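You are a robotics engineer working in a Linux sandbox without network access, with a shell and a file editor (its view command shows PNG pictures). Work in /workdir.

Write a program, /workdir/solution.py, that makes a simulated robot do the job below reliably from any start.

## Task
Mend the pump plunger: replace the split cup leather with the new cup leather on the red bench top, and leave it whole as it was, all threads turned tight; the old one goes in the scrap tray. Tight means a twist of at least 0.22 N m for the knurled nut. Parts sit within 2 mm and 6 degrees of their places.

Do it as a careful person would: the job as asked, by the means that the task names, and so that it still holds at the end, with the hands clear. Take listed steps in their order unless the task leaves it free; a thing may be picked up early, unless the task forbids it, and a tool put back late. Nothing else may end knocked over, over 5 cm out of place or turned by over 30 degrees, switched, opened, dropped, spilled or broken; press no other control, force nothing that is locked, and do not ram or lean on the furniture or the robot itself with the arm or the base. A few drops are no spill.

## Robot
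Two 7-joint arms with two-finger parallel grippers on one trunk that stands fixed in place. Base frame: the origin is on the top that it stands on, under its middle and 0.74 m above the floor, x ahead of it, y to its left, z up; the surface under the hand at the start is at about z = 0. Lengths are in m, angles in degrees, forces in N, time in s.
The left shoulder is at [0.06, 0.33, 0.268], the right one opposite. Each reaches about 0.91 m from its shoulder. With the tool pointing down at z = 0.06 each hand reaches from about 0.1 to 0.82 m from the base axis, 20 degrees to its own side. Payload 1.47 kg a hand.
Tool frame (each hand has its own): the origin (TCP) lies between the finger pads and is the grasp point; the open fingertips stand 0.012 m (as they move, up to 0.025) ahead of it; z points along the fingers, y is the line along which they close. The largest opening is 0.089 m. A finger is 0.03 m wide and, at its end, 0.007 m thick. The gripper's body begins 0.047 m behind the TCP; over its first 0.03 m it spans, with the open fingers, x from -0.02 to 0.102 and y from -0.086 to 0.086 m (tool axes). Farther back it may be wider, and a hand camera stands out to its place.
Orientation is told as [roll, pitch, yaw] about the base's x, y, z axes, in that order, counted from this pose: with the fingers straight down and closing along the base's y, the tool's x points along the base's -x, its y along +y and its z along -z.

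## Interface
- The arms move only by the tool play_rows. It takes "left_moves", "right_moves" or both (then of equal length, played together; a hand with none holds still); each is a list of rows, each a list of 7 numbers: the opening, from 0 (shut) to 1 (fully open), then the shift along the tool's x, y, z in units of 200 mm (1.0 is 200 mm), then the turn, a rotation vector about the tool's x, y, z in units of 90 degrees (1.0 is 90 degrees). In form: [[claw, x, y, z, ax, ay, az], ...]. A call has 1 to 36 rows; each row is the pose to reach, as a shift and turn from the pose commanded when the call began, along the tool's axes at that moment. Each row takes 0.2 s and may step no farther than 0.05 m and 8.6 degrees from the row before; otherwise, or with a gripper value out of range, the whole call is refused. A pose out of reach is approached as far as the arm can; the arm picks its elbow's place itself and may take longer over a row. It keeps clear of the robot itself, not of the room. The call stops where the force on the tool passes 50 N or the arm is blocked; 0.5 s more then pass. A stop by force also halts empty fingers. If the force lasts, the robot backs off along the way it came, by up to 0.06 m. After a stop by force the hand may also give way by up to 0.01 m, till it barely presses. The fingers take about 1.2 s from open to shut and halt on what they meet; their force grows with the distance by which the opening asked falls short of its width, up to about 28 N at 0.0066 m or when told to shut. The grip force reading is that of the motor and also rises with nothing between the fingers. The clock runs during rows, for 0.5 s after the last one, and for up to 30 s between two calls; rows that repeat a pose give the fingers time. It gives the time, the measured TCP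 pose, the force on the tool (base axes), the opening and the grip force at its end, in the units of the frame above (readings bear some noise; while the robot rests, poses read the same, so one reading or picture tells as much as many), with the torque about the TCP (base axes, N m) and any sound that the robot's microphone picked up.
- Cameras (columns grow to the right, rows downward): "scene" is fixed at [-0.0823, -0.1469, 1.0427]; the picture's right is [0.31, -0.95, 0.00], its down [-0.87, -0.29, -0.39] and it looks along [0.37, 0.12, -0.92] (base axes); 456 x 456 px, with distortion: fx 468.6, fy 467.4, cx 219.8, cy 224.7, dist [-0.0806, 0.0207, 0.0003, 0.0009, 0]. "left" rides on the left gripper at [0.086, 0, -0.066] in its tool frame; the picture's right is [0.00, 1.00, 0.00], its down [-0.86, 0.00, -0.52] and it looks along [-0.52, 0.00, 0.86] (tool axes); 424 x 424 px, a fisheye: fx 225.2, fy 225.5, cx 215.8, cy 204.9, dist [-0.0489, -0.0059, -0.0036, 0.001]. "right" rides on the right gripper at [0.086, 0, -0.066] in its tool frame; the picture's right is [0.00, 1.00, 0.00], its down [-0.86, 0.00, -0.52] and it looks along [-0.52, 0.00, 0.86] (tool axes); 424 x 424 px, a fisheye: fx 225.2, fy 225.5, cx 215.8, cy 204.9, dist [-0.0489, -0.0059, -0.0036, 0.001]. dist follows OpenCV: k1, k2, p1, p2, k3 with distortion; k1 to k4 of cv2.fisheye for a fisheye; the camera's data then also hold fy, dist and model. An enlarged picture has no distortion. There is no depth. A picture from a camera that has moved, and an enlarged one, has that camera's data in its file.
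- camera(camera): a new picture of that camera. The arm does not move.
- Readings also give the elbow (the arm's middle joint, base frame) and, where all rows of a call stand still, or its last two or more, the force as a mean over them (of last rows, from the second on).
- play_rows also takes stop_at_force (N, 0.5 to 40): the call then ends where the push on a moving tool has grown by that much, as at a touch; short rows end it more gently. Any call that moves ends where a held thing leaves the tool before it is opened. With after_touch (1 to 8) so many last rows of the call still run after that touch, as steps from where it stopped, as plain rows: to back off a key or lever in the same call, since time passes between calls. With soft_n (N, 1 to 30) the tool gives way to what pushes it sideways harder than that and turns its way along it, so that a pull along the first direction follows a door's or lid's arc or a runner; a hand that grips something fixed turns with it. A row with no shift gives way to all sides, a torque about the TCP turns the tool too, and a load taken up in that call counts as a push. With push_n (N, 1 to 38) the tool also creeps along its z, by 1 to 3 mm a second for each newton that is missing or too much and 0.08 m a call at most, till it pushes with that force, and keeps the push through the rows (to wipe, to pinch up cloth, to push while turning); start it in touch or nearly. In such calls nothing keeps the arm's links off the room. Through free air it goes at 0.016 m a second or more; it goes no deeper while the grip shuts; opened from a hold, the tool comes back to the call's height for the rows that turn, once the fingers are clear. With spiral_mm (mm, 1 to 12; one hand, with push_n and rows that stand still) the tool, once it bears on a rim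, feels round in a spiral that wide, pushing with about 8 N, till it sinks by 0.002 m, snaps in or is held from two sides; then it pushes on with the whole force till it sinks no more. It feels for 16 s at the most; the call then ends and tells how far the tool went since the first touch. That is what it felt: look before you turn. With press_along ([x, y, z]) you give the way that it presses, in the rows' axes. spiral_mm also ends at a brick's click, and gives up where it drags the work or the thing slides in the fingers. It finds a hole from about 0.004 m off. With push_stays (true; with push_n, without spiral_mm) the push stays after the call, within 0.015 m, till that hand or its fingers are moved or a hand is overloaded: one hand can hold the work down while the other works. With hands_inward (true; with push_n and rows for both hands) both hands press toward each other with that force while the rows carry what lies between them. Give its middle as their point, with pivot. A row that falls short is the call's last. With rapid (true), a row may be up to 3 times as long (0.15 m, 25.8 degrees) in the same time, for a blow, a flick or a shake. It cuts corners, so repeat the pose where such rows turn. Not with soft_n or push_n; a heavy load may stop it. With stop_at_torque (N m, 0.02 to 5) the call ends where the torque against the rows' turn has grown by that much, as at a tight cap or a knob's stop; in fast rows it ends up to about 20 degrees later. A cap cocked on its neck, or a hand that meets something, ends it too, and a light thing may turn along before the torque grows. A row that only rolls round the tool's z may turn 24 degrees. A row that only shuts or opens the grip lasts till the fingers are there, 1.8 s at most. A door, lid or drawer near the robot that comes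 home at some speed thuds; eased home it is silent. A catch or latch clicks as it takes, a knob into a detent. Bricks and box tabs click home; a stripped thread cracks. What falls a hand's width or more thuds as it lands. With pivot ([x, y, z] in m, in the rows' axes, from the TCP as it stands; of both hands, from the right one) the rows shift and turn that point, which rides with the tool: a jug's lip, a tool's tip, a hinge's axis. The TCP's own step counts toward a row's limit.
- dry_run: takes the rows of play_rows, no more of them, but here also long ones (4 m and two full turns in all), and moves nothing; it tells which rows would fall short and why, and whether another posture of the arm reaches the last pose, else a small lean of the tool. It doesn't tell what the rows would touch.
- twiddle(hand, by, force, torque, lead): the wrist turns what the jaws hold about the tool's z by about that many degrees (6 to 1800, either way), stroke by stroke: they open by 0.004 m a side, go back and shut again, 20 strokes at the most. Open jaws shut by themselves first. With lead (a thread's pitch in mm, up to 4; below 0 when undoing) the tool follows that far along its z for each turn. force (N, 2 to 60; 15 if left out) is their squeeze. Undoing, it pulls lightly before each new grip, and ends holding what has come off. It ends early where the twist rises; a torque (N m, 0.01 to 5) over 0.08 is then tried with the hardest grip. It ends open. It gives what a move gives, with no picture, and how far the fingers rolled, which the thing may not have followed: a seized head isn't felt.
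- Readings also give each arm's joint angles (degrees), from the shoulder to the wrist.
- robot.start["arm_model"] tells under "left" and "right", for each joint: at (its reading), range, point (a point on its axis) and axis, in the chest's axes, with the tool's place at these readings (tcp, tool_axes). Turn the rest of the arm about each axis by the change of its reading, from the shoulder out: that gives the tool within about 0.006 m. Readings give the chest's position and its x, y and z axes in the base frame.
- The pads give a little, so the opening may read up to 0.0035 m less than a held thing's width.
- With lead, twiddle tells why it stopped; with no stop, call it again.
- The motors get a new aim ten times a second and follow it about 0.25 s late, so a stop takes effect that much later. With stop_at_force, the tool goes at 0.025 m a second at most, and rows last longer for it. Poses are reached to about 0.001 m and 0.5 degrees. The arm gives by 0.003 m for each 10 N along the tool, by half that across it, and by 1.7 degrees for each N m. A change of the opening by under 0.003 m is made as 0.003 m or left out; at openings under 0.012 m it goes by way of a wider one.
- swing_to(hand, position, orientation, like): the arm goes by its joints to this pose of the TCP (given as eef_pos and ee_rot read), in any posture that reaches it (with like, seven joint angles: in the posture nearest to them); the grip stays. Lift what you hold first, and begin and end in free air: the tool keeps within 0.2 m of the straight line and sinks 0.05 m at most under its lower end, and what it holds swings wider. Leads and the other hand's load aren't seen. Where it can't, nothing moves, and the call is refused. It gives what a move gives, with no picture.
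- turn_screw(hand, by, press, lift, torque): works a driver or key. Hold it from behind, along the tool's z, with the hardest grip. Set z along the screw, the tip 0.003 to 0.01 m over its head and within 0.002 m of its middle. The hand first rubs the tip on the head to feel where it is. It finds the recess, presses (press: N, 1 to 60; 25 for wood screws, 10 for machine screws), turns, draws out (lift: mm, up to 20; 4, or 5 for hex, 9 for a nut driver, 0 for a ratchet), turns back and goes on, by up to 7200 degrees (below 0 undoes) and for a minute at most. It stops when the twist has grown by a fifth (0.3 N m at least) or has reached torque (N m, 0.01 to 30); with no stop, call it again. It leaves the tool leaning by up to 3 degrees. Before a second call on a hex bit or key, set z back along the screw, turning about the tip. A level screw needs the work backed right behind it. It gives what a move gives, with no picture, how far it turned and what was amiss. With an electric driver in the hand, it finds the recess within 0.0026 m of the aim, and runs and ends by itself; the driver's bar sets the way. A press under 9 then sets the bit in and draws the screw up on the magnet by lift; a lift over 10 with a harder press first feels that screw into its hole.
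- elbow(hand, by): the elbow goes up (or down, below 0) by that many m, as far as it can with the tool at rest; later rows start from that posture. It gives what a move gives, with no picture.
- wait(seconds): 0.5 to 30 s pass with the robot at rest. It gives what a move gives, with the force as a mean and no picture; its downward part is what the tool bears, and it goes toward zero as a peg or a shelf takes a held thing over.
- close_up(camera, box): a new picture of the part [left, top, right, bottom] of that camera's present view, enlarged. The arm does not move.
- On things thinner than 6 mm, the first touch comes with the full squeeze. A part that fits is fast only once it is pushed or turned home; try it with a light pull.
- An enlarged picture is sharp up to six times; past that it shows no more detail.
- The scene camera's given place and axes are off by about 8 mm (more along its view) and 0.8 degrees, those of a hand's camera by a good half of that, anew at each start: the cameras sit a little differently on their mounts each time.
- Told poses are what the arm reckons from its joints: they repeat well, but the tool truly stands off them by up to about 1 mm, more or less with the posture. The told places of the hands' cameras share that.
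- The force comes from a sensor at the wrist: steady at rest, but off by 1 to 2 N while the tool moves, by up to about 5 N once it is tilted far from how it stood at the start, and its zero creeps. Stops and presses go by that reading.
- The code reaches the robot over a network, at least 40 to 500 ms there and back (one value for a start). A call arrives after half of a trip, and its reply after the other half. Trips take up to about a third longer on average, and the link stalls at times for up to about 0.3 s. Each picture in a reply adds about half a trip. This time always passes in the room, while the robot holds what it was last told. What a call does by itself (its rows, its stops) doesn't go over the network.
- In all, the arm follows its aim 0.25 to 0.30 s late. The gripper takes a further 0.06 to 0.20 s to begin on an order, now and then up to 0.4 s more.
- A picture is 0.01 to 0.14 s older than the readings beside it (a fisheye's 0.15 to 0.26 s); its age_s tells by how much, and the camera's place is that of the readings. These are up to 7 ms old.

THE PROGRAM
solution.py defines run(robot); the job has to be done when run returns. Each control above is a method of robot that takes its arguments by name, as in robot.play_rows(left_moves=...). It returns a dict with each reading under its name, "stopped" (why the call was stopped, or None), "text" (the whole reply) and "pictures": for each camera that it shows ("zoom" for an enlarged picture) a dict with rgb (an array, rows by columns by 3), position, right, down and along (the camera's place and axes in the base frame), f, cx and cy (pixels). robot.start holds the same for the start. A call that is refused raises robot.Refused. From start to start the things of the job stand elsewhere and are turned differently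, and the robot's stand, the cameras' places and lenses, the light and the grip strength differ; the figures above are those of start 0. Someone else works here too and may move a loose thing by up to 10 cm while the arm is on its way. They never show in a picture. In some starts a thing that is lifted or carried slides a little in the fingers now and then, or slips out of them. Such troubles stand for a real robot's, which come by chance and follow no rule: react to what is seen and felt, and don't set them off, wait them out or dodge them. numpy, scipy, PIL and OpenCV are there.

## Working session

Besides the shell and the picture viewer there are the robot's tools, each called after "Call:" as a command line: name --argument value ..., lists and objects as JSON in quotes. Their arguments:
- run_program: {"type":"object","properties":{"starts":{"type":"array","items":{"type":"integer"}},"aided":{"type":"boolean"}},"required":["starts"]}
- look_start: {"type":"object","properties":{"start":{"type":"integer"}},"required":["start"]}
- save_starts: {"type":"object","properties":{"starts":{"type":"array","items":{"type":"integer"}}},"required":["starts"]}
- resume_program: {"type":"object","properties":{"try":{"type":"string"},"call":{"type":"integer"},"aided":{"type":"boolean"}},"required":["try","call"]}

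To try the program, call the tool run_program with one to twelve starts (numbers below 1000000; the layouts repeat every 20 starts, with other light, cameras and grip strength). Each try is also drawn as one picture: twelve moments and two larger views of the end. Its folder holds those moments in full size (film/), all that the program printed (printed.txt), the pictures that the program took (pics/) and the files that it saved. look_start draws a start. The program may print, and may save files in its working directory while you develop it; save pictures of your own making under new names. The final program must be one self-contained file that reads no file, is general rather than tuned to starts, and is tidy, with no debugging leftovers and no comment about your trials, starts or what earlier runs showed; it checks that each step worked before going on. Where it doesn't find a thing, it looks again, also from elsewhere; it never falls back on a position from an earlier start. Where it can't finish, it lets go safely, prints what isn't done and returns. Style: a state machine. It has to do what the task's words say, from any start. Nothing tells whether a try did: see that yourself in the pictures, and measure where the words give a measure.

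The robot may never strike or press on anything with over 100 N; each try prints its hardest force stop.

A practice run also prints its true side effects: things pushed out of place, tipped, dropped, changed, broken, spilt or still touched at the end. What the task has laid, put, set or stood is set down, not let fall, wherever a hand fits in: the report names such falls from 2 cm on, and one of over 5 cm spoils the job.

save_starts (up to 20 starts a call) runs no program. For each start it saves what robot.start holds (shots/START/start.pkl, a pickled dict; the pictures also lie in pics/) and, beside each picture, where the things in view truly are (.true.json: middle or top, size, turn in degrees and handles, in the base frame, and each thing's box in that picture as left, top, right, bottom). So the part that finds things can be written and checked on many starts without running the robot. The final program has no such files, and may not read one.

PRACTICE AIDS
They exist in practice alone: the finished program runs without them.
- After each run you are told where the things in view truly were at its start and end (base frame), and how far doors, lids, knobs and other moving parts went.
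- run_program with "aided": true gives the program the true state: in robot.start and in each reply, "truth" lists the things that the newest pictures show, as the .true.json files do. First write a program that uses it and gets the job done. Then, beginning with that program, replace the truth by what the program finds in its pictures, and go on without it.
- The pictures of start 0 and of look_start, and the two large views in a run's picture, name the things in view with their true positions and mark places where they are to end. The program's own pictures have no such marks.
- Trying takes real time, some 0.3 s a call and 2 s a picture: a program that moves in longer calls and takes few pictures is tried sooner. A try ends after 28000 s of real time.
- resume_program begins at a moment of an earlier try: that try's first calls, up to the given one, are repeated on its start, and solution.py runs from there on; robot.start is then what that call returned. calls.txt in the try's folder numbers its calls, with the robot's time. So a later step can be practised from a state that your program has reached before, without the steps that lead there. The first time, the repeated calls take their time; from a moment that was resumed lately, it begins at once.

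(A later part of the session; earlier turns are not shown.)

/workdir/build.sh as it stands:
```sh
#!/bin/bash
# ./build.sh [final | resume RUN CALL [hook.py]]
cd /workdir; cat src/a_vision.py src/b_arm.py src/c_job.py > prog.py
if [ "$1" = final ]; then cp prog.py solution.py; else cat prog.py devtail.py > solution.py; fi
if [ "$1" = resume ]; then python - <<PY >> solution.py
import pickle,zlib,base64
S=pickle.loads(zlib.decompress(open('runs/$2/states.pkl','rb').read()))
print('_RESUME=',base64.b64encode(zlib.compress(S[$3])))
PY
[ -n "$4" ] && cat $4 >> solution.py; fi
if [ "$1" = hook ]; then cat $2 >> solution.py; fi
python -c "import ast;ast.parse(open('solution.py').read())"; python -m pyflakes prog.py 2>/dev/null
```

```bash
cd /workdir && cat src/b_arm.py && ./build.sh hook hooks/drop.py && tail -3 solution.py
```

```text
# ---------------------------------------------------------------- the hand and the room it needs

FULL_OPENING, FINGER_WIDTH = 0.0887, 0.03
HOVER = 0.055                       # the hand stops so far short of a grip, and goes on by touch
OVER_PLUNGER, HIGH = 0.2, 0.38      # heights that are clear of the plunger, and of everything on the bench
SHOULDER_HEIGHT, ARM_LENGTH = 0.268, 0.645
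WRIST_BACK, WRIST_ASIDE = 0.247, 0.076  # from the TCP to the joint where the forearm ends


def tool_axes(roll_pitch_yaw):
    return Rotation.from_euler("xyz", roll_pitch_yaw, degrees=True).as_matrix() @ np.diag([-1.0, 1.0, -1.0])


def fingertip(opening):
    """How far the fingertips stand ahead of the TCP; they swing forward as they shut."""
    return np.sqrt(0.055 ** 2 - (0.0355 - (FULL_OPENING - opening) / 2) ** 2) - 0.030


@dataclass(frozen=True)
class Pose:
    """A pose of the TCP. The yaw is not wrapped; a lean about the closing line raises the camera."""
    place: np.ndarray
    yaw: float
    lean: float = 0.0
    roll: float = 0.0

    @property
    def angles(self):
        return np.array([self.yaw, self.lean, self.roll], float)

    @cached_property
    def axes(self):
        return tool_axes(self.angles[::-1])

    def at_height(self, height):
        return replace(self, place=np.r_[self.place[:2], height])

    def raised(self, rise, turn=0.0):
        return replace(self, place=self.place + rise * UP, yaw=self.yaw + turn)

    def shifted(self, shift):
        """Moved along its own axes."""
        return replace(self, place=self.place + self.axes @ shift)

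    @property
    def hover(self):
        return self.shifted((0, 0, -HOVER))

    def path_to(self, goal, step, turn):
        shift, change = goal.place - self.place, goal.angles - self.angles
        count = int(np.ceil(max(np.linalg.norm(shift) / step, np.linalg.norm(change) / turn, 1e-6)))
        return [Pose(self.place + share * shift, *(self.angles + share * change))
                for share in np.arange(1, count + 1) / count]


def hand_shape(opening):
    """Points on the fingers and a little outside the body, the camera and the wrist, in the tool frame."""
    fingers = [(x, side * (opening / 2 + outward), z)
               for z, thickness in ((fingertip(opening), 0.007), (0, 0.012), (-0.02, 0.022), (-0.04, 0.04))
               for x, side, outward in product((-0.015, 0, 0.015), (-1, 1), (0, thickness))]
    body = product((-0.026, 0, 0.02), np.linspace(-0.092, 0.092, 11), (-0.041,))
    camera = product(np.linspace(0.04, 0.11, 5), np.linspace(-0.05, 0.05, 7), (-0.041, -0.1))
    wrist = [(*0.052 * direction(angle), z) for angle in range(0, 360, 20) for z in (-0.071, -0.11, -0.15, -0.23)]
    return np.array([*fingers, *body, *camera, *wrist])


@dataclass(frozen=True)
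class Solid:
    """An upright block on a rounded rectangle. Its front may lean back by so much for each m of height."""
    middle: np.ndarray
    height: float
    radius: float = 0.0
    size: tuple = (0.0, 0.0)
    yaw: float = 0.0
    lean: float = 0.0
    bottom: float = -1.0

    def gap(self, points):
        cos, sin = direction(self.yaw)
        x, y, z = np.moveaxis(points - np.r_[self.middle[:2], 0], -1, 0)
        u, v = x * cos + y * sin, y * cos - x * sin
        along = np.maximum(u - self.size[0] / 2, (self.lean * z - u - self.size[0] / 2) / np.hypot(1, self.lean))
        across = abs(v) - self.size[1] / 2
        flat = np.hypot(np.maximum(along, 0), np.maximum(across, 0)) + np.minimum(np.maximum(along, across), 0)
        return np.max([flat - self.radius, z - self.height, self.bottom - z], axis=0)


def clearance(solids, points):
    return np.min([solid.gap(points) for solid in solids], axis=0)


def room_at(poses, shape, solids):
    """For each pose, how far the shape that the tool carries is from the nearest solid."""
    return clearance(solids, np.array([pose.place + shape @ pose.axes.T for pose in poses])).min(1)


# ---------------------------------------------------------------- an arm

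class Dropped(Exception):
    """What the hand held has left it."""


class Blocked(Exception):
    """The arm met something, or has no way to its goal."""


class Stuck(Exception):
    """The job cannot be finished."""


class Arm:
    """Moves one arm between poses. Rows count from the commanded pose, so that is kept track of."""

    def __init__(self, robot, hand):
        self.robot, self.hand = robot, hand
        self.side = 1 if hand == "left" else -1
        self.reply = robot.start
        self.shoulder = np.array(robot.start["arm_model"][hand]["point"][0][:2])
        self.opening = FULL_OPENING
        self.holding = None         # the gap between the fingers, while they hold something
        self.in_hand = None         # how that lies, in the tool frame
        self.mount, self.bench_hue = np.zeros(6), None
        self.pose = self.commanded_place = self.commanded_axes = None
        self.take_measured_pose(self.yaw_at(self.place(), 0))
        self.first_view = View(robot.start["pictures"][hand], self.place(), self.axes(), self.mount, np.zeros(2))

    def read(self, name):
        return np.array(self.reply[f"{self.hand}_{name}"])

    def place(self):
        return self.read("eef_pos")

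    def axes(self):
        return tool_axes(self.read("ee_rot"))

    def reach_to(self, place):
        return distance(place, self.shoulder)

    def reaches(self, pose):
        """Whether the pose is neither too far from the shoulder nor too close to it."""
        wrist = pose.shifted((0, 0, -WRIST_BACK)).place
        *across, along = (wrist - np.r_[self.shoulder, SHOULDER_HEIGHT]) @ pose.axes
        return self.reach_to(wrist) > 0.172 and np.hypot(np.hypot(*across) - WRIST_ASIDE, along) < ARM_LENGTH

    def awkwardness(self, place):
        """A cost for working at this place, at the end of the reach or close to either shoulder."""
        reach, from_other = self.reach_to(place), distance(place, self.shoulder * (1, -1))
        return (2 * max(2 * (0.28 - reach), reach - 0.52, 0) + (0 if 0.175 < reach < 0.68 else 0.5)
                + 6 * max(0.27 - from_other, 0))

    def yaw_at(self, place, twist):
        """The yaw at this place with the wrist so far from its middle, where the camera points outward."""
        return bearing(place[:2] - self.shoulder) + 180 + twist

    def twist_of(self, pose):
        return pose.yaw - self.yaw_at(pose.place, 0)

    def strain(self, pose):
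        """A cost for twisting the wrist, and for pointing the fingers outward, which may flip it."""
        twist = self.twist_of(pose)
        return (twist / 90) ** 2 + max(pose.lean * direction(twist)[0] - 10, 0) / 2

    def take_pose(self, pose):
        self.pose, self.commanded_place, self.commanded_axes = pose, pose.place, pose.axes

    def take_measured_pose(self, rough_yaw):
        yaw, *leans = self.read("ee_rot")[::-1]
        leans = [lean if abs(lean) > 4 else 0 for lean in leans]
        self.take_pose(Pose(self.place(), rough_yaw + wrap(yaw - rough_yaw), *leans))
        self.commanded_axes = self.axes()

    def rows(self, path):
        axes = self.commanded_axes
        return [[*(pose.place - self.commanded_place) @ axes / 0.2,
                 *Rotation.from_matrix(axes.T @ pose.axes).as_rotvec(degrees=True) / 90] for pose in path]

    def moves(self, rows):
        return {f"{self.hand}_moves": [[self.opening / FULL_OPENING, *map(float, row)] for row in rows]}

    def play(self, rows, path, **guards):
        """Plays the rows that lead along this path. False if a guard ended them."""
        way = path[-1].place - self.pose.place
        self.reply = self.robot.play_rows(**self.moves(rows), **guards)
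        stopped, short = self.reply["stopped"], "out of reach" in self.reply["text"]
        guarded = bool(stopped) and "asked" in stopped
        if stopped or short or self.has_lost_load():
            nearest = min(path, key=lambda pose: np.linalg.norm(pose.place - self.place())
                          + MM * abs(wrap(pose.yaw - self.read("ee_rot")[2])))
            self.take_measured_pose(nearest.yaw)
            if guarded and "as far along" in stopped and way.any():
                onward = unit(way) * (unit(way) @ (self.place() - nearest.place))
                self.take_pose(replace(nearest, place=nearest.place + onward))
        self.check_load()
        if (stopped or short) and not guarded:
            raise Blocked(stopped or "a pose is out of reach")
        return not guarded

    def follow(self, path, **guards):
        """Moves through the poses, one to a row. False if a guard ended the move."""
        for first in range(0, len(path), 36):
            piece = path[first:first + 36]
            if not self.play(self.rows(piece), piece, **guards):
                return False
            self.take_pose(piece[-1])
        return True

    def go(self, goal, step=0.03, turn=8, rest=0, **guards):
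        return self.follow(self.pose.path_to(goal, step, turn) + [goal] * rest, **guards)

    def rise(self):
        """Lifts the hand over everything on the bench, and draws it in as far as that takes."""
        low, high = (self.pose.at_height(max(height, self.pose.place[2])) for height in (OVER_PLUNGER, HIGH))
        while not self.reaches(high) and self.reach_to(high.place) > 0.4:
            high = replace(high, place=high.place + 0.02 * unit(np.r_[self.shoulder - high.place[:2], 0]))
        self.follow(self.pose.path_to(low, 0.03, 8) + low.path_to(high, 0.03, 8))

    def roll(self, angle, rest=0, **guards):
        """Only rolls the upright tool, which may be done in longer rows."""
        path = self.pose.path_to(self.pose.raised(0, angle), 1, 23) + [self.pose.raised(0, angle)] * rest
        if not self.play([[0, 0, 0, 0, 0, (self.pose.yaw - pose.yaw) / 90] for pose in path], path, **guards):
            return False
        self.pose = path[-1]
        self.commanded_axes = self.commanded_axes @ Rotation.from_euler("z", -angle, degrees=True).as_matrix()
        return True

    def trim(self):
        """In free air: lets the next move make up a part of what the tool is off, or all of it if that is much."""
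        shift, turn = self.place() - self.commanded_place, Rotation.from_matrix(self.commanded_axes.T @ self.axes())
        if np.linalg.norm(shift) > 3 * MM:
            self.take_measured_pose(self.pose.yaw)
        else:
            self.commanded_axes = self.commanded_axes @ Rotation.from_rotvec(0.3 * turn.as_rotvec()).as_matrix()
            self.commanded_place = self.commanded_place + 0.3 * shift

    def has_lost_load(self):
        return self.holding and ("left the tool" in self.reply["text"]
                                 or self.read("finger_gap") < self.holding - 6 * MM)

    def check_load(self):
        if self.has_lost_load():
            self.holding = None
            raise Dropped

    def can_follow(self, poses):
        for step, turn in ((0.05, 15), (0.1, 45)):
            path = [pose for a, b in zip([self.pose, *poses], poses) for pose in a.path_to(b, step, turn)]
            if len(path) <= 36:
                break
        return "fall short" not in self.robot.dry_run(**self.moves(self.rows(path)))["text"]

    def swing(self, goal):
        """Goes by the joints, ending with the elbow up. A rolled tool is to point across at the other arm."""
        joints = [-self.side * bearing(goal.place[:2] - self.shoulder), -30, 0, 125, 0, 85,
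                  self.side * self.twist_of(goal)]
        if goal.roll:
            joints = [10, -40, 5, 165, 105, 77, -45 - goal.lean]
        self.reply = self.robot.swing_to(hand=self.hand, position=goal.place.tolist(), like=np.array(joints).tolist(),
                                         orientation=wrap(goal.angles[::-1]).tolist())
        if self.reply["stopped"]:
            self.take_measured_pose(self.yaw_at(self.place(), 0))
        else:
            self.take_pose(goal)
        self.check_load()
        if self.reply["stopped"]:
            raise Blocked(self.reply["stopped"])

    def is_contorted(self):
        """Whether the shoulder or the wrist has flipped over, which costs much of the reach."""
        joints = self.read("joint angles")
        return abs(joints[2]) > 90 or joints[5] < 0

    def keep_elbow_up(self):
        if abs(self.read("joint angles")[2]) > 30:
            self.reply = self.robot.elbow(hand=self.hand, by=0.3)
            self.check_load()

    def open(self, opening):
        opening = min(opening, FULL_OPENING)
        if opening != self.opening:
            self.opening, self.holding = opening, None
            self.reply = self.robot.play_rows(**self.moves([[0] * 6]))
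            if self.reply["stopped"]:
                self.take_measured_pose(self.pose.yaw)

    def shut_on(self, width):
        """Shuts the fingers; true if they now hold something of this width."""
        self.open(0.0)
        if -5 * MM < self.read("finger_gap") - width < 3 * MM:
            self.holding = float(self.read("finger_gap"))
        return bool(self.holding)

    def view_of(self, picture):
        view = View(picture, self.place(), self.axes(), self.mount, self.bench_hue)
        self.bench_hue = view.bench_hue
        return view

    def picture(self):
        return self.view_of(self.robot.camera(camera=self.hand)["pictures"][self.hand])

    def close_up(self, places, radius):
        """An enlarged picture that shows so much round each of the places."""
        first = self.first_view
        corners = np.array([place + radius * np.r_[direction(angle), rise]
                            for place in places for angle in range(0, 360, 45) for rise in (-0.25, 0.25)])
        pixels = first.project(first.tcp + (corners - self.place()) @ self.axes() @ first.tool_axes.T)
        half = int(np.clip(np.ptp(pixels, axis=0).max() / 2 + 4, 36, 150))
        middle = np.clip((pixels.min(0) + pixels.max(0)) / 2, half, len(first.picture["rgb"]) - 1 - half).astype(int)
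        reply = self.robot.close_up(camera=self.hand, box=np.r_[middle - half, middle + half].tolist())
        return self.view_of(reply["pictures"]["zoom"])
```

Call:
run_program --starts '[82002,82003,82009,82014,82018,83001,83004,83006,83008,83013]' --aided true

```text
start 82002: the program ran to its end; ended at 808 s after 470 calls; force stops 0; side effects: none; picture: runs/051_start82002/film.png
truly, at the start (base frame, m): cup leather middle [0.271, 0.262, 0.008], turned -90.0 degrees; brass spacer middle [0.403, 0.234, 0.085], turned -135.0 degrees; cup leather middle [0.403, 0.234, 0.094], turned -135.0 degrees; iron follower middle [0.403, 0.234, 0.109], turned -135.0 degrees; fibre washer middle [0.403, 0.234, 0.119], turned -135.0 degrees; knurled nut middle [0.403, 0.234, 0.129], turned -135.0 degrees; split cup leather middle [0.403, 0.234, 0.064], turned -135.0 degrees; plunger scrap top [0.269, 0.085, 0.004], turned -135.0 degrees; plunger leaflet middle [0.575, 0.071, 0.133], turned -133.0 degrees; scrap tray middle [0.269, 0.085, 0.014], turned -135.0 degrees
truly, at the end (base frame, m): cup leather middle [0.403, 0.234, 0.064], turned -140.0 degrees; brass spacer middle [0.404, 0.233, 0.085], turned -137.0 degrees; cup leather middle [0.404, 0.233, 0.094], turned 125.0 degrees; iron follower middle [0.404, 0.233, 0.109], turned 133.0 degrees; fibre washer middle [0.403, 0.233, 0.119], turned 52.0 degrees; knurled nut middle [0.403, 0.234, 0.129], turned 71.0 degrees; split cup leather middle [0.275, 0.083, 0.012], turned -170.0 degrees; plunger scrap top [0.263, 0.077, 0.004], turned -138.0 degrees; plunger leaflet middle [0.576, 0.071, 0.133], turned -133.0 degrees; scrap tray middle [0.263, 0.077, 0.014], turned -138.0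 degrees
DROP knurled nut [-19, 93, 8] 0
The knurled nut left the fingers.
DROP fibre washer [-78, 83, 2] 0
The fibre washer left the fingers.
DROP cup leather [74, -35, 8] 180
The cup leather left the fingers.
DROP iron follower [7, -170, 24] 90
The iron follower left the fingers.
The plunger is mended.

start 82003: the program ran to its end; ended at 426 s after 248 calls; force stops 0; side effects: none; picture: runs/051_start82003/film.png
truly, at the start (base frame, m): cup leather middle [0.193, 0.142, 0.008], turned -172.0 degrees; brass spacer middle [0.17, 0.0, 0.085], turned -90.0 degrees; cup leather middle [0.17, 0.0, 0.094], turned -90.0 degrees; iron follower middle [0.17, 0.0, 0.109], turned -90.0 degrees; fibre washer middle [0.17, 0.0, 0.119], turned -90.0 degrees; knurled nut middle [0.17, 0.0, 0.129], turned -90.0 degrees; split cup leather middle [0.17, 0.0, 0.064], turned -90.0 degrees; plunger scrap top [0.18, -0.2, 0.004], turned -90.0 degrees; plunger leaflet middle [0.49, 0.012, 0.133], turned -105.0 degrees; scrap tray middle [0.18, -0.2, 0.014], turned -90.0 degrees
truly, at the end (base frame, m): cup leather middle [0.17, 0.0, 0.064], turned 156.0 degrees; brass spacer middle [0.171, 0.0, 0.085], turned -92.0 degrees; cup leather middle [0.17, 0.0, 0.094], turned -90.0 degrees; iron follower middle [0.171, 0.0, 0.11], turned -90.0 degrees; fibre washer middle [0.088, -0.011, 0.002], turned 87.0 degrees; knurled nut middle [0.26, 0.101, 0.008], turned 7.0 degrees; split cup leather middle [0.176, -0.192, 0.012], turned -123.0 degrees; plunger scrap top [0.18, -0.2, 0.004], turned -90.0 degrees; scrap tray middle [0.18, -0.2, 0.014], turned -90.0 degrees; plunger leaflet middle [0.49, 0.012, 0.133], turned -105.0 degrees
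DROP fibre washer [-82, -11, 2] 180
The fibre washer left the fingers.
Stopped: no hand can get at the fibre washer. Not done: the plunger is not put together with the new leather, the nut is not known to be tight.

start 82009: the program ran to its end; ended at 399 s after 270 calls; force stops 0; side effects: none; picture: runs/051_start82009/film.png
truly, at the start (base frame, m): cup leather middle [0.149, 0.081, 0.008], turned -130.0 degrees; brass spacer middle [0.262, -0.092, 0.085], turned -45.0 degrees; cup leather middle [0.262, -0.092, 0.094], turned -45.0 degrees; iron follower middle [0.262, -0.092, 0.109], turned -45.0 degrees; fibre washer middle [0.262, -0.092, 0.119], turned -45.0 degrees; knurled nut middle [0.262, -0.092, 0.129], turned -45.0 degrees; split cup leather middle [0.262, -0.092, 0.064], turned -45.0 degrees; plunger scrap top [0.41, -0.226, 0.004], turned -45.0 degrees; plunger leaflet middle [0.462, 0.025, 0.133], turned -55.0 degrees; scrap tray middle [0.41, -0.226, 0.014], turned -45.0 degrees
truly, at the end (base frame, m): cup leather middle [0.149, 0.081, 0.008], turned -130.0 degrees; brass spacer middle [-0.187, -0.125, 0.022], turned 0.0 degrees; cup leather middle [0.078, -0.228, 0.008], turned -7.0 degrees; iron follower middle [0.201, 0.027, 0.008], turned 16.0 degrees; fibre washer middle [0.28, -0.231, 0.002], turned -51.0 degrees; knurled nut middle [0.341, -0.311, 0.008], turned 11.0 degrees; split cup leather middle [0.262, -0.092, 0.064], turned -46.0 degrees; plunger scrap top [0.41, -0.226, 0.004], turned -45.0 degrees; scrap tray middle [0.41, -0.226, 0.014], turned -45.0 degrees; plunger leaflet middle [0.462, 0.025, 0.133], turned -55.0 degrees
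The iron follower left the fingers.
DROP brass spacer [-449, -33, 22] 91
The brass spacer left the fingers.
Stopped: the brass spacer is not to be found. Not done: the split leather is not in the tray, the plunger is not put together with the new leather, the nut is not known to be tight.

start 82014: the program ran to its end; ended at 797 s after 454 calls; force stops 0; side effects: none; picture: runs/051_start82014/film.png
truly, at the start (base frame, m): cup leather middle [0.252, 0.153, 0.008], turned 45.0 degrees; brass spacer middle [0.27, -0.1, 0.085], turned -90.0 degrees; cup leather middle [0.27, -0.1, 0.094], turned -90.0 degrees; iron follower middle [0.27, -0.1, 0.109], turned -90.0 degrees; fibre washer middle [0.27, -0.1, 0.119], turned -90.0 degrees; knurled nut middle [0.27, -0.1, 0.129], turned -90.0 degrees; split cup leather middle [0.27, -0.1, 0.064], turned -90.0 degrees; plunger scrap top [0.28, -0.3, 0.004], turned -90.0 degrees; plunger leaflet middle [0.545, 0.023, 0.133], turned -73.0 degrees; scrap tray middle [0.28, -0.3, 0.014], turned -90.0 degrees
truly, at the end (base frame, m): cup leather middle [0.27, -0.1, 0.064], turned 23.0 degrees; brass spacer middle [0.27, -0.1, 0.085], turned 150.0 degrees; cup leather middle [0.27, -0.1, 0.094], turned -92.0 degrees; iron follower middle [0.27, -0.099, 0.109], turned -60.0 degrees; fibre washer middle [0.27, -0.1, 0.119], turned 155.0 degrees; knurled nut middle [0.27, -0.1, 0.129], turned -135.0 degrees; split cup leather middle [0.283, -0.303, 0.012], turned -164.0 degrees; plunger scrap top [0.28, -0.3, 0.004], turned -90.0 degrees; scrap tray middle [0.28, -0.3, 0.014], turned -90.0 degrees; plunger leaflet middle [0.549, 0.026, 0.133], turned -72.0 degrees
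DROP knurled nut [42, -46, 22] 0
The knurled nut left the fingers.
DROP split cup leather [-151, 114, 8] 180
The split cup leather left the fingers.
DROP brass spacer [197, 20, 23] 90
The brass spacer left the fingers.
DROP fibre washer [-71, 3, 2] 0
The fibre washer left the fingers.
The plunger is mended.

start 82018: the program ran to its end; ended at 854 s after 443 calls; force stops 0; side effects: none; picture: runs/051_start82018/film.png
truly, at the start (base frame, m): cup leather middle [0.225, 0.262, 0.008], turned 61.0 degrees; brass spacer middle [0.22, 0.1, 0.085], turned -90.0 degrees; cup leather middle [0.22, 0.1, 0.094], turned -90.0 degrees; iron follower middle [0.22, 0.1, 0.109], turned -90.0 degrees; fibre washer middle [0.22, 0.1, 0.119], turned -90.0 degrees; knurled nut middle [0.22, 0.1, 0.129], turned -90.0 degrees; split cup leather middle [0.22, 0.1, 0.064], turned -90.0 degrees; plunger scrap top [0.23, -0.1, 0.004], turned -90.0 degrees; plunger leaflet middle [0.528, 0.278, 0.133], turned -101.0 degrees; scrap tray middle [0.23, -0.1, 0.014], turned -90.0 degrees
truly, at the end (base frame, m): cup leather middle [0.22, 0.1, 0.064], turned 166.0 degrees; brass spacer middle [0.22, 0.1, 0.085], turned -93.0 degrees; cup leather middle [0.22, 0.1, 0.094], turned 65.0 degrees; iron follower middle [0.221, 0.1, 0.109], turned -30.0 degrees; fibre washer middle [0.22, 0.1, 0.119], turned -96.0 degrees; knurled nut middle [0.22, 0.1, 0.129], turned 11.0 degrees; split cup leather middle [0.229, -0.096, 0.012], turned -141.0 degrees; plunger scrap top [0.23, -0.1, 0.004], turned -90.0 degrees; scrap tray middle [0.23, -0.1, 0.014], turned -90.0 degrees; plunger leaflet middle [0.528, 0.278, 0.133], turned -101.0 degrees
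DROP knurled nut [65, -25, 8] 0
The knurled nut left the fingers.
PARK was hindered: a pose is out of reach
DROP iron follower None None
The iron follower left the fingers.
The plunger is mended.

start 83001: the program ran to its end; ended at 794 s after 385 calls; force stops 0; side effects: none; picture: runs/051_start83001/film.png
truly, at the start (base frame, m): cup leather middle [0.357, 0.334, 0.008], turned -137.0 degrees; brass spacer middle [0.332, 0.163, 0.085], turned -135.0 degrees; cup leather middle [0.332, 0.163, 0.094], turned -135.0 degrees; iron follower middle [0.332, 0.163, 0.109], turned -135.0 degrees; fibre washer middle [0.332, 0.163, 0.119], turned -135.0 degrees; knurled nut middle [0.332, 0.163, 0.129], turned -135.0 degrees; split cup leather middle [0.332, 0.163, 0.064], turned -135.0 degrees; plunger scrap top [0.198, 0.014, 0.004], turned -135.0 degrees; plunger leaflet middle [0.57, 0.08, 0.133], turned -120.0 degrees; scrap tray middle [0.198, 0.014, 0.014], turned -135.0 degrees
truly, at the end (base frame, m): cup leather middle [0.333, 0.162, 0.064], turned -140.0 degrees; brass spacer middle [0.332, 0.163, 0.085], turned -136.0 degrees; cup leather middle [0.333, 0.163, 0.094], turned 48.0 degrees; iron follower middle [0.332, 0.162, 0.109], turned -139.0 degrees; fibre washer middle [0.333, 0.163, 0.119], turned -141.0 degrees; knurled nut middle [0.332, 0.163, 0.129], turned 16.0 degrees; split cup leather middle [0.196, 0.012, 0.012], turned -150.0 degrees; plunger scrap top [0.198, 0.014, 0.004], turned -135.0 degrees; plunger leaflet middle [0.57, 0.08, 0.133], turned -120.0 degrees; scrap tray middle [0.198, 0.014, 0.014], turned -135.0 degrees
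DROP cup leather [-92, -7, 27] 90
The cup leather left the fingers.
The plunger is mended.

start 83004: the program ran to its end; ended at 199 s after 136 calls; force stops 0; side effects: none; picture: runs/051_start83004/film.png
truly, at the start (base frame, m): cup leather middle [0.298, 0.232, 0.008], turned -129.0 degrees; brass spacer middle [0.262, 0.092, 0.085], turned -135.0 degrees; cup leather middle [0.262, 0.092, 0.094], turned -135.0 degrees; iron follower middle [0.262, 0.092, 0.109], turned -135.0 degrees; fibre washer middle [0.262, 0.092, 0.119], turned -135.0 degrees; knurled nut middle [0.262, 0.092, 0.129], turned -135.0 degrees; split cup leather middle [0.262, 0.092, 0.064], turned -135.0 degrees; plunger scrap top [0.127, -0.057, 0.004], turned -135.0 degrees; plunger leaflet middle [0.53, 0.05, 0.133], turned -139.0 degrees
truly, at the end (base frame, m): cup leather middle [0.298, 0.232, 0.008], turned -129.0 degrees; brass spacer middle [0.262, 0.092, 0.085], turned -135.0 degrees; cup leather middle [0.262, 0.092, 0.094], turned -135.0 degrees; iron follower middle [0.262, 0.092, 0.11], turned -135.0 degrees; fibre washer middle [0.262, 0.092, 0.119], turned -135.0 degrees; knurled nut middle [0.041, 0.245, 0.018], turned -81.0 degrees; split cup leather middle [0.262, 0.092, 0.064], turned -135.0 degrees; plunger scrap top [0.127, -0.057, 0.004], turned -135.0 degrees; scrap tray middle [0.127, -0.057, 0.014], turned -135.0 degrees
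DROP knurled nut [-221, 151, 18] 90
The knurled nut left the fingers.
Stopped: no hand can get at the knurled nut. Not done: the split leather is not in the tray, the plunger is not put together with the new leather, the nut is not known to be tight.

start 83006: the program ran to its end; ended at 494 s after 264 calls; force stops 0; side effects: none; picture: runs/051_start83006/film.png
truly, at the start (base frame, m): cup leather middle [0.221, 0.094, 0.008], turned -147.0 degrees; brass spacer middle [0.27, -0.1, 0.085], turned -90.0 degrees; cup leather middle [0.27, -0.1, 0.094], turned -90.0 degrees; iron follower middle [0.27, -0.1, 0.109], turned -90.0 degrees; fibre washer middle [0.27, -0.1, 0.119], turned -90.0 degrees; knurled nut middle [0.27, -0.1, 0.129], turned -90.0 degrees; split cup leather middle [0.27, -0.1, 0.064], turned -90.0 degrees; plunger scrap top [0.28, -0.3, 0.004], turned -90.0 degrees; plunger leaflet middle [0.522, 0.047, 0.133], turned -106.0 degrees; scrap tray middle [0.28, -0.3, 0.014], turned -90.0 degrees
truly, at the end (base frame, m): cup leather middle [0.27, -0.1, 0.064], turned -167.0 degrees; brass spacer middle [0.27, -0.099, 0.085], turned -92.0 degrees; cup leather middle [0.27, -0.1, 0.094], turned -90.0 degrees; iron follower middle [0.27, -0.1, 0.11], turned -89.0 degrees; fibre washer middle [0.343, -0.089, 0.002], turned -91.0 degrees; knurled nut middle [0.3, 0.02, 0.008], turned 18.0 degrees; split cup leather middle [0.281, -0.306, 0.012], turned -142.0 degrees; plunger scrap top [0.28, -0.3, 0.004], turned -90.0 degrees; plunger leaflet middle [0.522, 0.047, 0.133], turned -106.0 degrees; scrap tray middle [0.28, -0.3, 0.014], turned -90.0 degrees
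The brass spacer left the fingers.
DROP fibre washer [73, 11, 2] 0
The fibre washer left the fingers.
Stopped: no hand can get at the fibre washer. Not done: the plunger is not put together with the new leather, the nut is not known to be tight.

start 83008: the program ran to its end; ended at 901 s after 517 calls; force stops 0; side effects: none; picture: runs/051_start83008/film.png
truly, at the start (base frame, m): cup leather middle [0.291, 0.157, 0.008], turned -163.0 degrees; brass spacer middle [0.22, 0.05, 0.085], turned -90.0 degrees; cup leather middle [0.22, 0.05, 0.094], turned -90.0 degrees; iron follower middle [0.22, 0.05, 0.109], turned -90.0 degrees; fibre washer middle [0.22, 0.05, 0.119], turned -90.0 degrees; knurled nut middle [0.22, 0.05, 0.129], turned -90.0 degrees; split cup leather middle [0.22, 0.05, 0.064], turned -90.0 degrees; plunger scrap top [0.23, -0.15, 0.004], turned -90.0 degrees; plunger leaflet middle [0.535, 0.123, 0.133], turned -92.0 degrees; scrap tray middle [0.23, -0.15, 0.014], turned -90.0 degrees
truly, at the end (base frame, m): cup leather middle [0.22, 0.05, 0.064], turned 130.0 degrees; brass spacer middle [0.22, 0.05, 0.085], turned -97.0 degrees; cup leather middle [0.22, 0.05, 0.094], turned -91.0 degrees; iron follower middle [0.22, 0.05, 0.11], turned -37.0 degrees; fibre washer middle [0.22, 0.05, 0.119], turned -90.0 degrees; knurled nut middle [0.236, 0.25, 0.018], turned -14.0 degrees; split cup leather middle [0.229, -0.138, 0.012], turned -50.0 degrees; plunger scrap top [0.23, -0.15, 0.004], turned -90.0 degrees; plunger leaflet middle [0.536, 0.123, 0.133], turned -92.0 degrees; scrap tray middle [0.23, -0.15, 0.014], turned -90.0 degrees
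DROP iron follower [35, 193, 8] 180
The iron follower left the fingers.
The cup leather left the fingers.
The knurled nut left the fingers.
DROP knurled nut [205, 22, 20] 90
The knurled nut left the fingers.
Stopped: the step PARK keeps failing. Not done: the plunger is not put together with the new leather, the nut is not known to be tight.

start 83013: the program ran to its end; ended at 563 s after 315 calls; force stops 0; side effects: none; picture: runs/051_start83013/film.png
truly, at the start (base frame, m): cup leather middle [0.208, 0.207, 0.008], turned -94.0 degrees; brass spacer middle [0.22, 0.05, 0.085], turned -90.0 degrees; cup leather middle [0.22, 0.05, 0.094], turned -90.0 degrees; iron follower middle [0.22, 0.05, 0.109], turned -90.0 degrees; fibre washer middle [0.22, 0.05, 0.119], turned -90.0 degrees; knurled nut middle [0.22, 0.05, 0.129], turned -90.0 degrees; split cup leather middle [0.22, 0.05, 0.064], turned -90.0 degrees; plunger scrap top [0.23, -0.15, 0.004], turned -90.0 degrees; plunger leaflet middle [0.541, 0.226, 0.133], turned -80.0 degrees
truly, at the end (base frame, m): cup leather middle [0.22, 0.05, 0.064], turned -135.0 degrees; brass spacer middle [0.22, 0.05, 0.085], turned -93.0 degrees; cup leather middle [0.22, 0.049, 0.094], turned -93.0 degrees; iron follower middle [0.221, 0.05, 0.109], turned -93.0 degrees; fibre washer middle [0.22, 0.049, 0.119], turned -95.0 degrees; knurled nut middle [0.22, 0.05, 0.129], turned 64.0 degrees; split cup leather middle [0.238, -0.157, 0.012], turned -50.0 degrees; plunger scrap top [0.23, -0.15, 0.004], turned -90.0 degrees; scrap tray middle [0.23, -0.15, 0.014], turned -90.0 degrees; plunger leaflet middle [0.541, 0.226, 0.133], turned -80.0 degrees
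The plunger is mended.
```

```bash
cd /workdir && cat lg.sh; grep -n -E "STATE|DROP|->|GIVEUP" runs/051_start83008/log.txt | tail -70 | cut -c1-200
```

```text
#!/bin/bash
# lg.sh RUN FROM TO  (call numbers)
awk -v a=$2 -v b=$3 '{ if ($1 ~ /^[0-9]+$/) n=$1; if (n>=a && n<=b) print }' /workdir/runs/$1/log.txt | sed 's/ j\[[^]]*\]//; s/, /,/g; s/  */ /g' | cut -c1-${4:-190}
182:DROP iron follower d 14 rel [35, 193, 8] T ([0.255, 0.243, 0.008], 180) @ 140
485:DROP knurled nut d 67 rel [205, 22, 20] T ([0.425, 0.072, 0.02], 90) @ 357
```

```bash
cd /workdir && cat devtail.py tmp/g2.py; sed -n 1,140p src/a_vision.py
```

```text
# ======== development logging ========
import pickle as _pk, traceback as _tb, time as _tm
_RESUME=None; _HOOK=None; _LOG=[]; _F=[None]
def _w(*a): print(*a,file=_F[0],flush=True)
class _Proxy:
    def __init__(s,r): s.r=r; s.start=r.start; s.Refused=r.Refused; s.truth=r.start.get('truth'); s.n=0
    def __getattr__(s,name):
        def f(**kw):
            s.n+=1
            try: r=getattr(s.r,name)(**kw)
            except s.Refused as e: _w(s.n,name,'REFUSED',e); _LOG.append((name,kw,{'refused':str(e)})); raise
            _LOG.append((name,kw,r))
            h=kw.get('hand') or kw.get('camera') or ('left' if 'left_moves' in kw else 'right')
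            if r.get('truth'): s.truth=r['truth']
            if name=='dry_run': _w('  ',s.n,'dry',r['text'][:110].replace('\n',' ')); return r
            if 'time' not in r: _w('  ',s.n,name); return r
            x=[l[:110] for l in r['text'].split('\n') if 'heard' in l or 'out of reach' in l]
            m=_M[0]; T=''
            if m is not None and m.part is not None and r.get('truth'):
                c=[t for t in r['truth'] if t['name']==m.part.kind.name and (t['name']!='cup leather' or True)]
                if c: t=min(c,key=lambda t:np.linalg.norm(np.array(t['centre'])-r[h+'_eef_pos'])); T=f"T{t['centre']} y{t['yaw']:.0f} t{t['tilt']}"
            g={k:v for k,v in kw.items() if k.startswith('stop')}
            _w(f"  {s.n} [{r['time']}] {'' if name=='play_rows' else name[:5]} {h[0]} p{r[h+'_eef_pos']} r{r[h+'_ee_rot']} F{r[h+'_ft_force']} Mz{r[h+'_moment'][2]} g{r[h+'_finger_gap']} j{[round(j) for j in r[h+'_joint angles']]} {T} {list(g.values()) or ''} {'STOP'+r['stopped'][14:18] if 'as far along' in (r['stopped'] or '') else (r['stopped'] or '')[:110]} {x or ''}")
            return r
        return f
_M=[None]; _FITS=[]
def _wrap(name):
    f=globals()[name]
    def g(view,kind,foot,*a,**k):
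        out=f(view,kind,foot,*a,**k)
        if out[1]>0.5 or name!='fit_loose': _w('    FIT',name[4:],kind.name,np.round(out[0].middle*1e3,1).tolist(),'t',round(np.degrees(np.arccos(out[0].axis[2]))),'az',round(bearing(out[0].axis)),'exp',np.round(foot.middle*1e3,1).tolist(),'m',round(out[1],2),'c',round(colour_match(view,kind,out[0]),2))
        _FITS.append((_M[0].robot.n,name,kind.name,out[0].numbers,out[1],view.position.copy(),view.axes.copy(),view.tool_axes,view.tcp,view.bench_hue,view.n)); return out
    globals()[name]=g
for _n in [n for n in list(globals()) if n.startswith('fit_') and n!='fit_part']: _wrap(_n)
_vo=Arm.view_of
def _v(self,p):
    v=_vo(self,p); v.n=self.robot.n; return v
Arm.view_of=_v
_cal=calibrate
def calibrate(v,p):
    o=_cal(v,p); _w('    CAL',np.round(o[0],2),np.round(o[1]*1e3,2),round(o[2],2)); return o
_go=Arm.follow
def _g(self,goal,*a,**k):
    o=_go(self,goal,*a,**k); e=(self.place()-self.pose.place)*1e3; r=unit(self.pose.place[:2]-self.shoulder)
    _F[0].seek(_F[0].tell()-1); _w(f" E r{e[:2]@r:.1f} t{e[1]*r[0]-e[0]*r[1]:.1f} z{e[2]:.1f}"); return o
Arm.follow=_g
_STATES={}
_CL={c.__name__:c for c in (Part,Kind,Pose,Arm,View,State,Lie,Bench)}
class _P(_pk.Pickler):
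    def persistent_id(s,o):
        if isinstance(o,_Proxy): return 'robot'
        if isinstance(o,Kind): return 'K'+[n for n,v in globals().items() if v is o][0]
        if isinstance(o,type) and o.__name__ in _CL and _CL[o.__name__] is o: return 'C'+o.__name__
class _U(_pk.Unpickler):
    def persistent_load(s,p): return s.robot if p=='robot' else globals()[p[1:]]
def _dump(m,state):
    import io; b=io.BytesIO()
    keep=[(a,a.reply) for a in m.arms]
    for a in m.arms: a.reply={k:v for k,v in a.reply.items() if k not in('pictures','arm_model','truth')}
    _P(b).dump((state.name,{k:v for k,v in m.__dict__.items() if k!='visits'})); _STATES[m.robot.n]=b.getvalue()
    for a,r in keep: a.reply=r
_step=Mender.step
def _st(self,state):
    _w(state.name,self.part.kind.name if self.part else '','@',self.robot.n); _dump(self,state); return _step(self,state)
Mender.step=_st
def run(robot):
    _F[0]=open('log.txt','w'); p=_Proxy(robot); t0=_tm.time()
    try:
        if _RESUME:
            import io,zlib,base64
            u=_U(io.BytesIO(zlib.decompress(base64.b64decode(_RESUME)))); u.robot=p; name,dd=u.load()
            m=Mender.__new__(Mender); m.__dict__.update(dd); m.visits={}; _M[0]=m; p.n=0
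            if _HOOK: _HOOK(m,State[name])
            else:
                st=State[name]
                try:
                    while st is not State.DONE: st=m.step(st)
                    print('mended')
                except Stuck as e: m.let_go(); print('STUCK',e)
        else:
            m=Mender(p); _M[0]=m; m.run()
    except Exception: print(_tb.format_exc()[-900:]); _w(_tb.format_exc())
    _w('END real',round(_tm.time()-t0))
    _pk.dump((robot.start,_LOG,_FITS),open('log.pkl','wb'))
    import zlib; open('states.pkl','wb').write(zlib.compress(_pk.dumps(_STATES)))
import pickle,zlib,io,sys,numpy as np
sys.path.insert(0,'.')
import solution as S
from solution import *
def load(run,n):
    st=pickle.loads(zlib.decompress(open(f'runs/{run}/states.pkl','rb').read()))
    u=S._U(io.BytesIO(st[n])); u.robot=None; name,dd=u.load()
    m=Mender.__new__(Mender); m.__dict__.update(dd); return m
if __name__=='__main__':
    m=load('048_start82003',134); arm=m.arm
    goal=m.over_rod(0.17); shape=hand_shape(arm.opening); solids=m.bench.solids(arm)
    print(arm.pose,goal,arm.twist_of(goal))
    path=[arm.pose]+arm.pose.path_to(goal.at_height(0.2),0.015,10)
    print(np.round(room_at(path,shape,solids)*1e3),room_at([goal],shape,solids))
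    for k,s in enumerate(solids): print(k,np.round(room_at(path,shape,[s]).min()*1e3),end='; ')
"""Mends the pump plunger: the split cup leather is exchanged for the new one.

The nut is undone and the parts above the split leather are parked on the bench.
The split leather goes into the scrap tray, the stack is rebuilt round the new
leather and the nut is turned tight. Everything is found with the hand cameras.
Lengths are in m and angles in degrees, unless a name or comment says otherwise.
"""
from contextlib import suppress
from dataclasses import dataclass, replace
from enum import Enum, auto
from functools import cached_property
from itertools import product

import cv2
import numpy as np
from scipy.fft import fft2, ifft2
from scipy.ndimage import map_coordinates
from scipy.optimize import least_squares
from scipy.spatial.transform import Rotation

MM = 0.001
UP = np.array([0.0, 0.0, 1.0])


# ---------------------------------------------------------------- the things

@dataclass(frozen=True)
class Lie:
    """How a round part lies: its middle, and its axis from foot to top."""
    middle: np.ndarray
    axis: np.ndarray

    @property
    def tilt(self):
        """How far it is from level, whichever way up."""
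        return np.degrees(np.arccos(min(abs(self.axis[2]), 1)))

    @property
    def numbers(self):
        """Six numbers for fitting, in which a step of 1 is a mm or about a degree."""
        return np.r_[self.middle / MM, np.degrees(self.axis)]

    @staticmethod
    def of(numbers):
        return Lie(numbers[:3] * MM, unit(numbers[3:]))

    def turned_over(self):
        return Lie(self.middle, -self.axis)

    def seen_from(self, pose):
        """The same in the tool frame."""
        return Lie((self.middle - pose.place) @ pose.axes, self.axis @ pose.axes)

    def carried_to(self, pose):
        """From the tool frame back to the base frame."""
        return Lie(pose.place + pose.axes @ self.middle, pose.axes @ self.axis)


@dataclass(frozen=True)
class Kind:
    """A round part. An edge is its radius and height over the foot, in mm, and the arc of it that shows."""
    name: str
    radius: float
    height: float
    hue: tuple              # log(R/G) and log(G/B), less those of the bench
    top_edges: tuple
    under_edges: tuple      # none, if it is the same either way up
    bore_foot: float = 0.0  # where its bore begins, over its foot

    def standing(self, place, foot=0.0):
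        return Lie(np.r_[place[:2], foot + self.height / 2], UP)

    def settled(self, lie):
        """The same lie, but flat on the bench if it is about so; top up where that makes no difference."""
        if lie.axis[2] < 0 and not self.under_edges:
            lie = lie.turned_over()
        if lie.tilt < 6 and abs(lie.middle[2] - self.height / 2) < 4 * MM:
            return Lie(self.standing(lie.middle).middle, np.sign(lie.axis[2]) * UP)
        return lie

    def half_height(self, axis):
        """From its middle down to its lowest point."""
        return self.height / 2 * abs(axis[2]) + self.radius * np.hypot(*axis[:2])

    def edges(self, view, lie):
        """The edges that show in this view, with their heights counted from the middle."""
        half = self.height / 2 / MM
        if lie.axis @ (view.position - lie.middle) > 0:
            return [(radius, height - half, arc) for radius, height, arc in self.top_edges]
        if self.under_edges:
            return [(radius, height - half, arc) for radius, height, arc in self.under_edges]
        return [(radius, half - height, arc) for radius, height, arc in self.top_edges]


LEATHER = Kind("cup leather", 27 * MM, 16 * MM, (0.18, 0.16),
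               ((12.4, 16, "all"), (26.2, 15, "far"), (27, 0, "near"), (12.4, 13, "back")),
               ((27.3, 0, "all"), (25, 0, "near"), (23.4, 2, "back"), (13, 13, "near"), (13, 16, "back"),
                (27, 14.5, "near")), 13 * MM)
SPLIT = replace(LEATHER, name="split cup leather", hue=(-0.10, -0.22))
SPACER = Kind("brass spacer", 22.5 * MM, 26 * MM, (0.04, 0.47),
              ((12.4, 26, "all"), (21, 26, "near"), (21.7, 25.3, "far"), (22.5, 0, "near")),
              ((13.7, 0, "all"), (12.4, 1.2, "back"), (22.5, 0, "all"), (22.5, 24.5, "near")))
FOLLOWER = Kind("iron follower", 25 * MM, 15 * MM, (-0.25, -0.30),
                ((12.4, 15, "all"), (16.5, 15, "near"), (25, 9, "sides"), (25, 9, "near"), (25, 0, "near")),
                ((13.7, 0, "all"), (12.4, 1.2, "back"), (25, 0, "all"), (25, 9, "near")))
WASHER = Kind("fibre washer", 21.5 * MM, 4 * MM, (0.55, -0.15),
              ((12.4, 4, "all"), (21.5, 4, "far"), (21.5, 0, "near"), (12.4, 0, "back")), ())
NUT = Kind("knurled nut", 20 * MM, 16 * MM, (0.04, 0.47), ((12.2, 16, "all"), (19, 16, "all")),
           ((13.4, 0, "all"), (12.4, 1.2, "back"), (17, 0, "all"), (19.3, 3, "near")))

# Angles round a part, counted from the side that faces the camera.
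ARCS = {"all": np.arange(0, 360, 6), "near": np.arange(-60, 61, 4), "far": np.arange(108, 253, 4),
        "back": np.arange(144, 217, 6), "sides": np.r_[70:131:6, 230:291:6]}

ROD_RADIUS, ROD_TOP, NUT_TOP = 0.011, 0.130, 0.137
TRAY_SIZE, TRAY_HEIGHT, TRAY_FLOOR = (0.13, 0.10), 0.028, 0.004
LEAFLET_WIDTH, LEAFLET_DEPTH, LEAFLET_HEIGHT, LEAFLET_LEAN = 0.42, 0.2, 0.27, 0.5


def direction(angle):
    return np.array([np.cos(np.radians(angle)), np.sin(np.radians(angle))])


def bearing(vector):
    return np.degrees(np.arctan2(vector[1], vector[0]))


def wrap(angle):
    return (angle + 180) % 360 - 180


def distance(a, b):
    """Between two places, as seen from above."""
    return float(np.hypot(a[0] - b[0], a[1] - b[1]))


def unit(vectors):
    return vectors / np.linalg.norm(vectors, axis=-1, keepdims=True)
```

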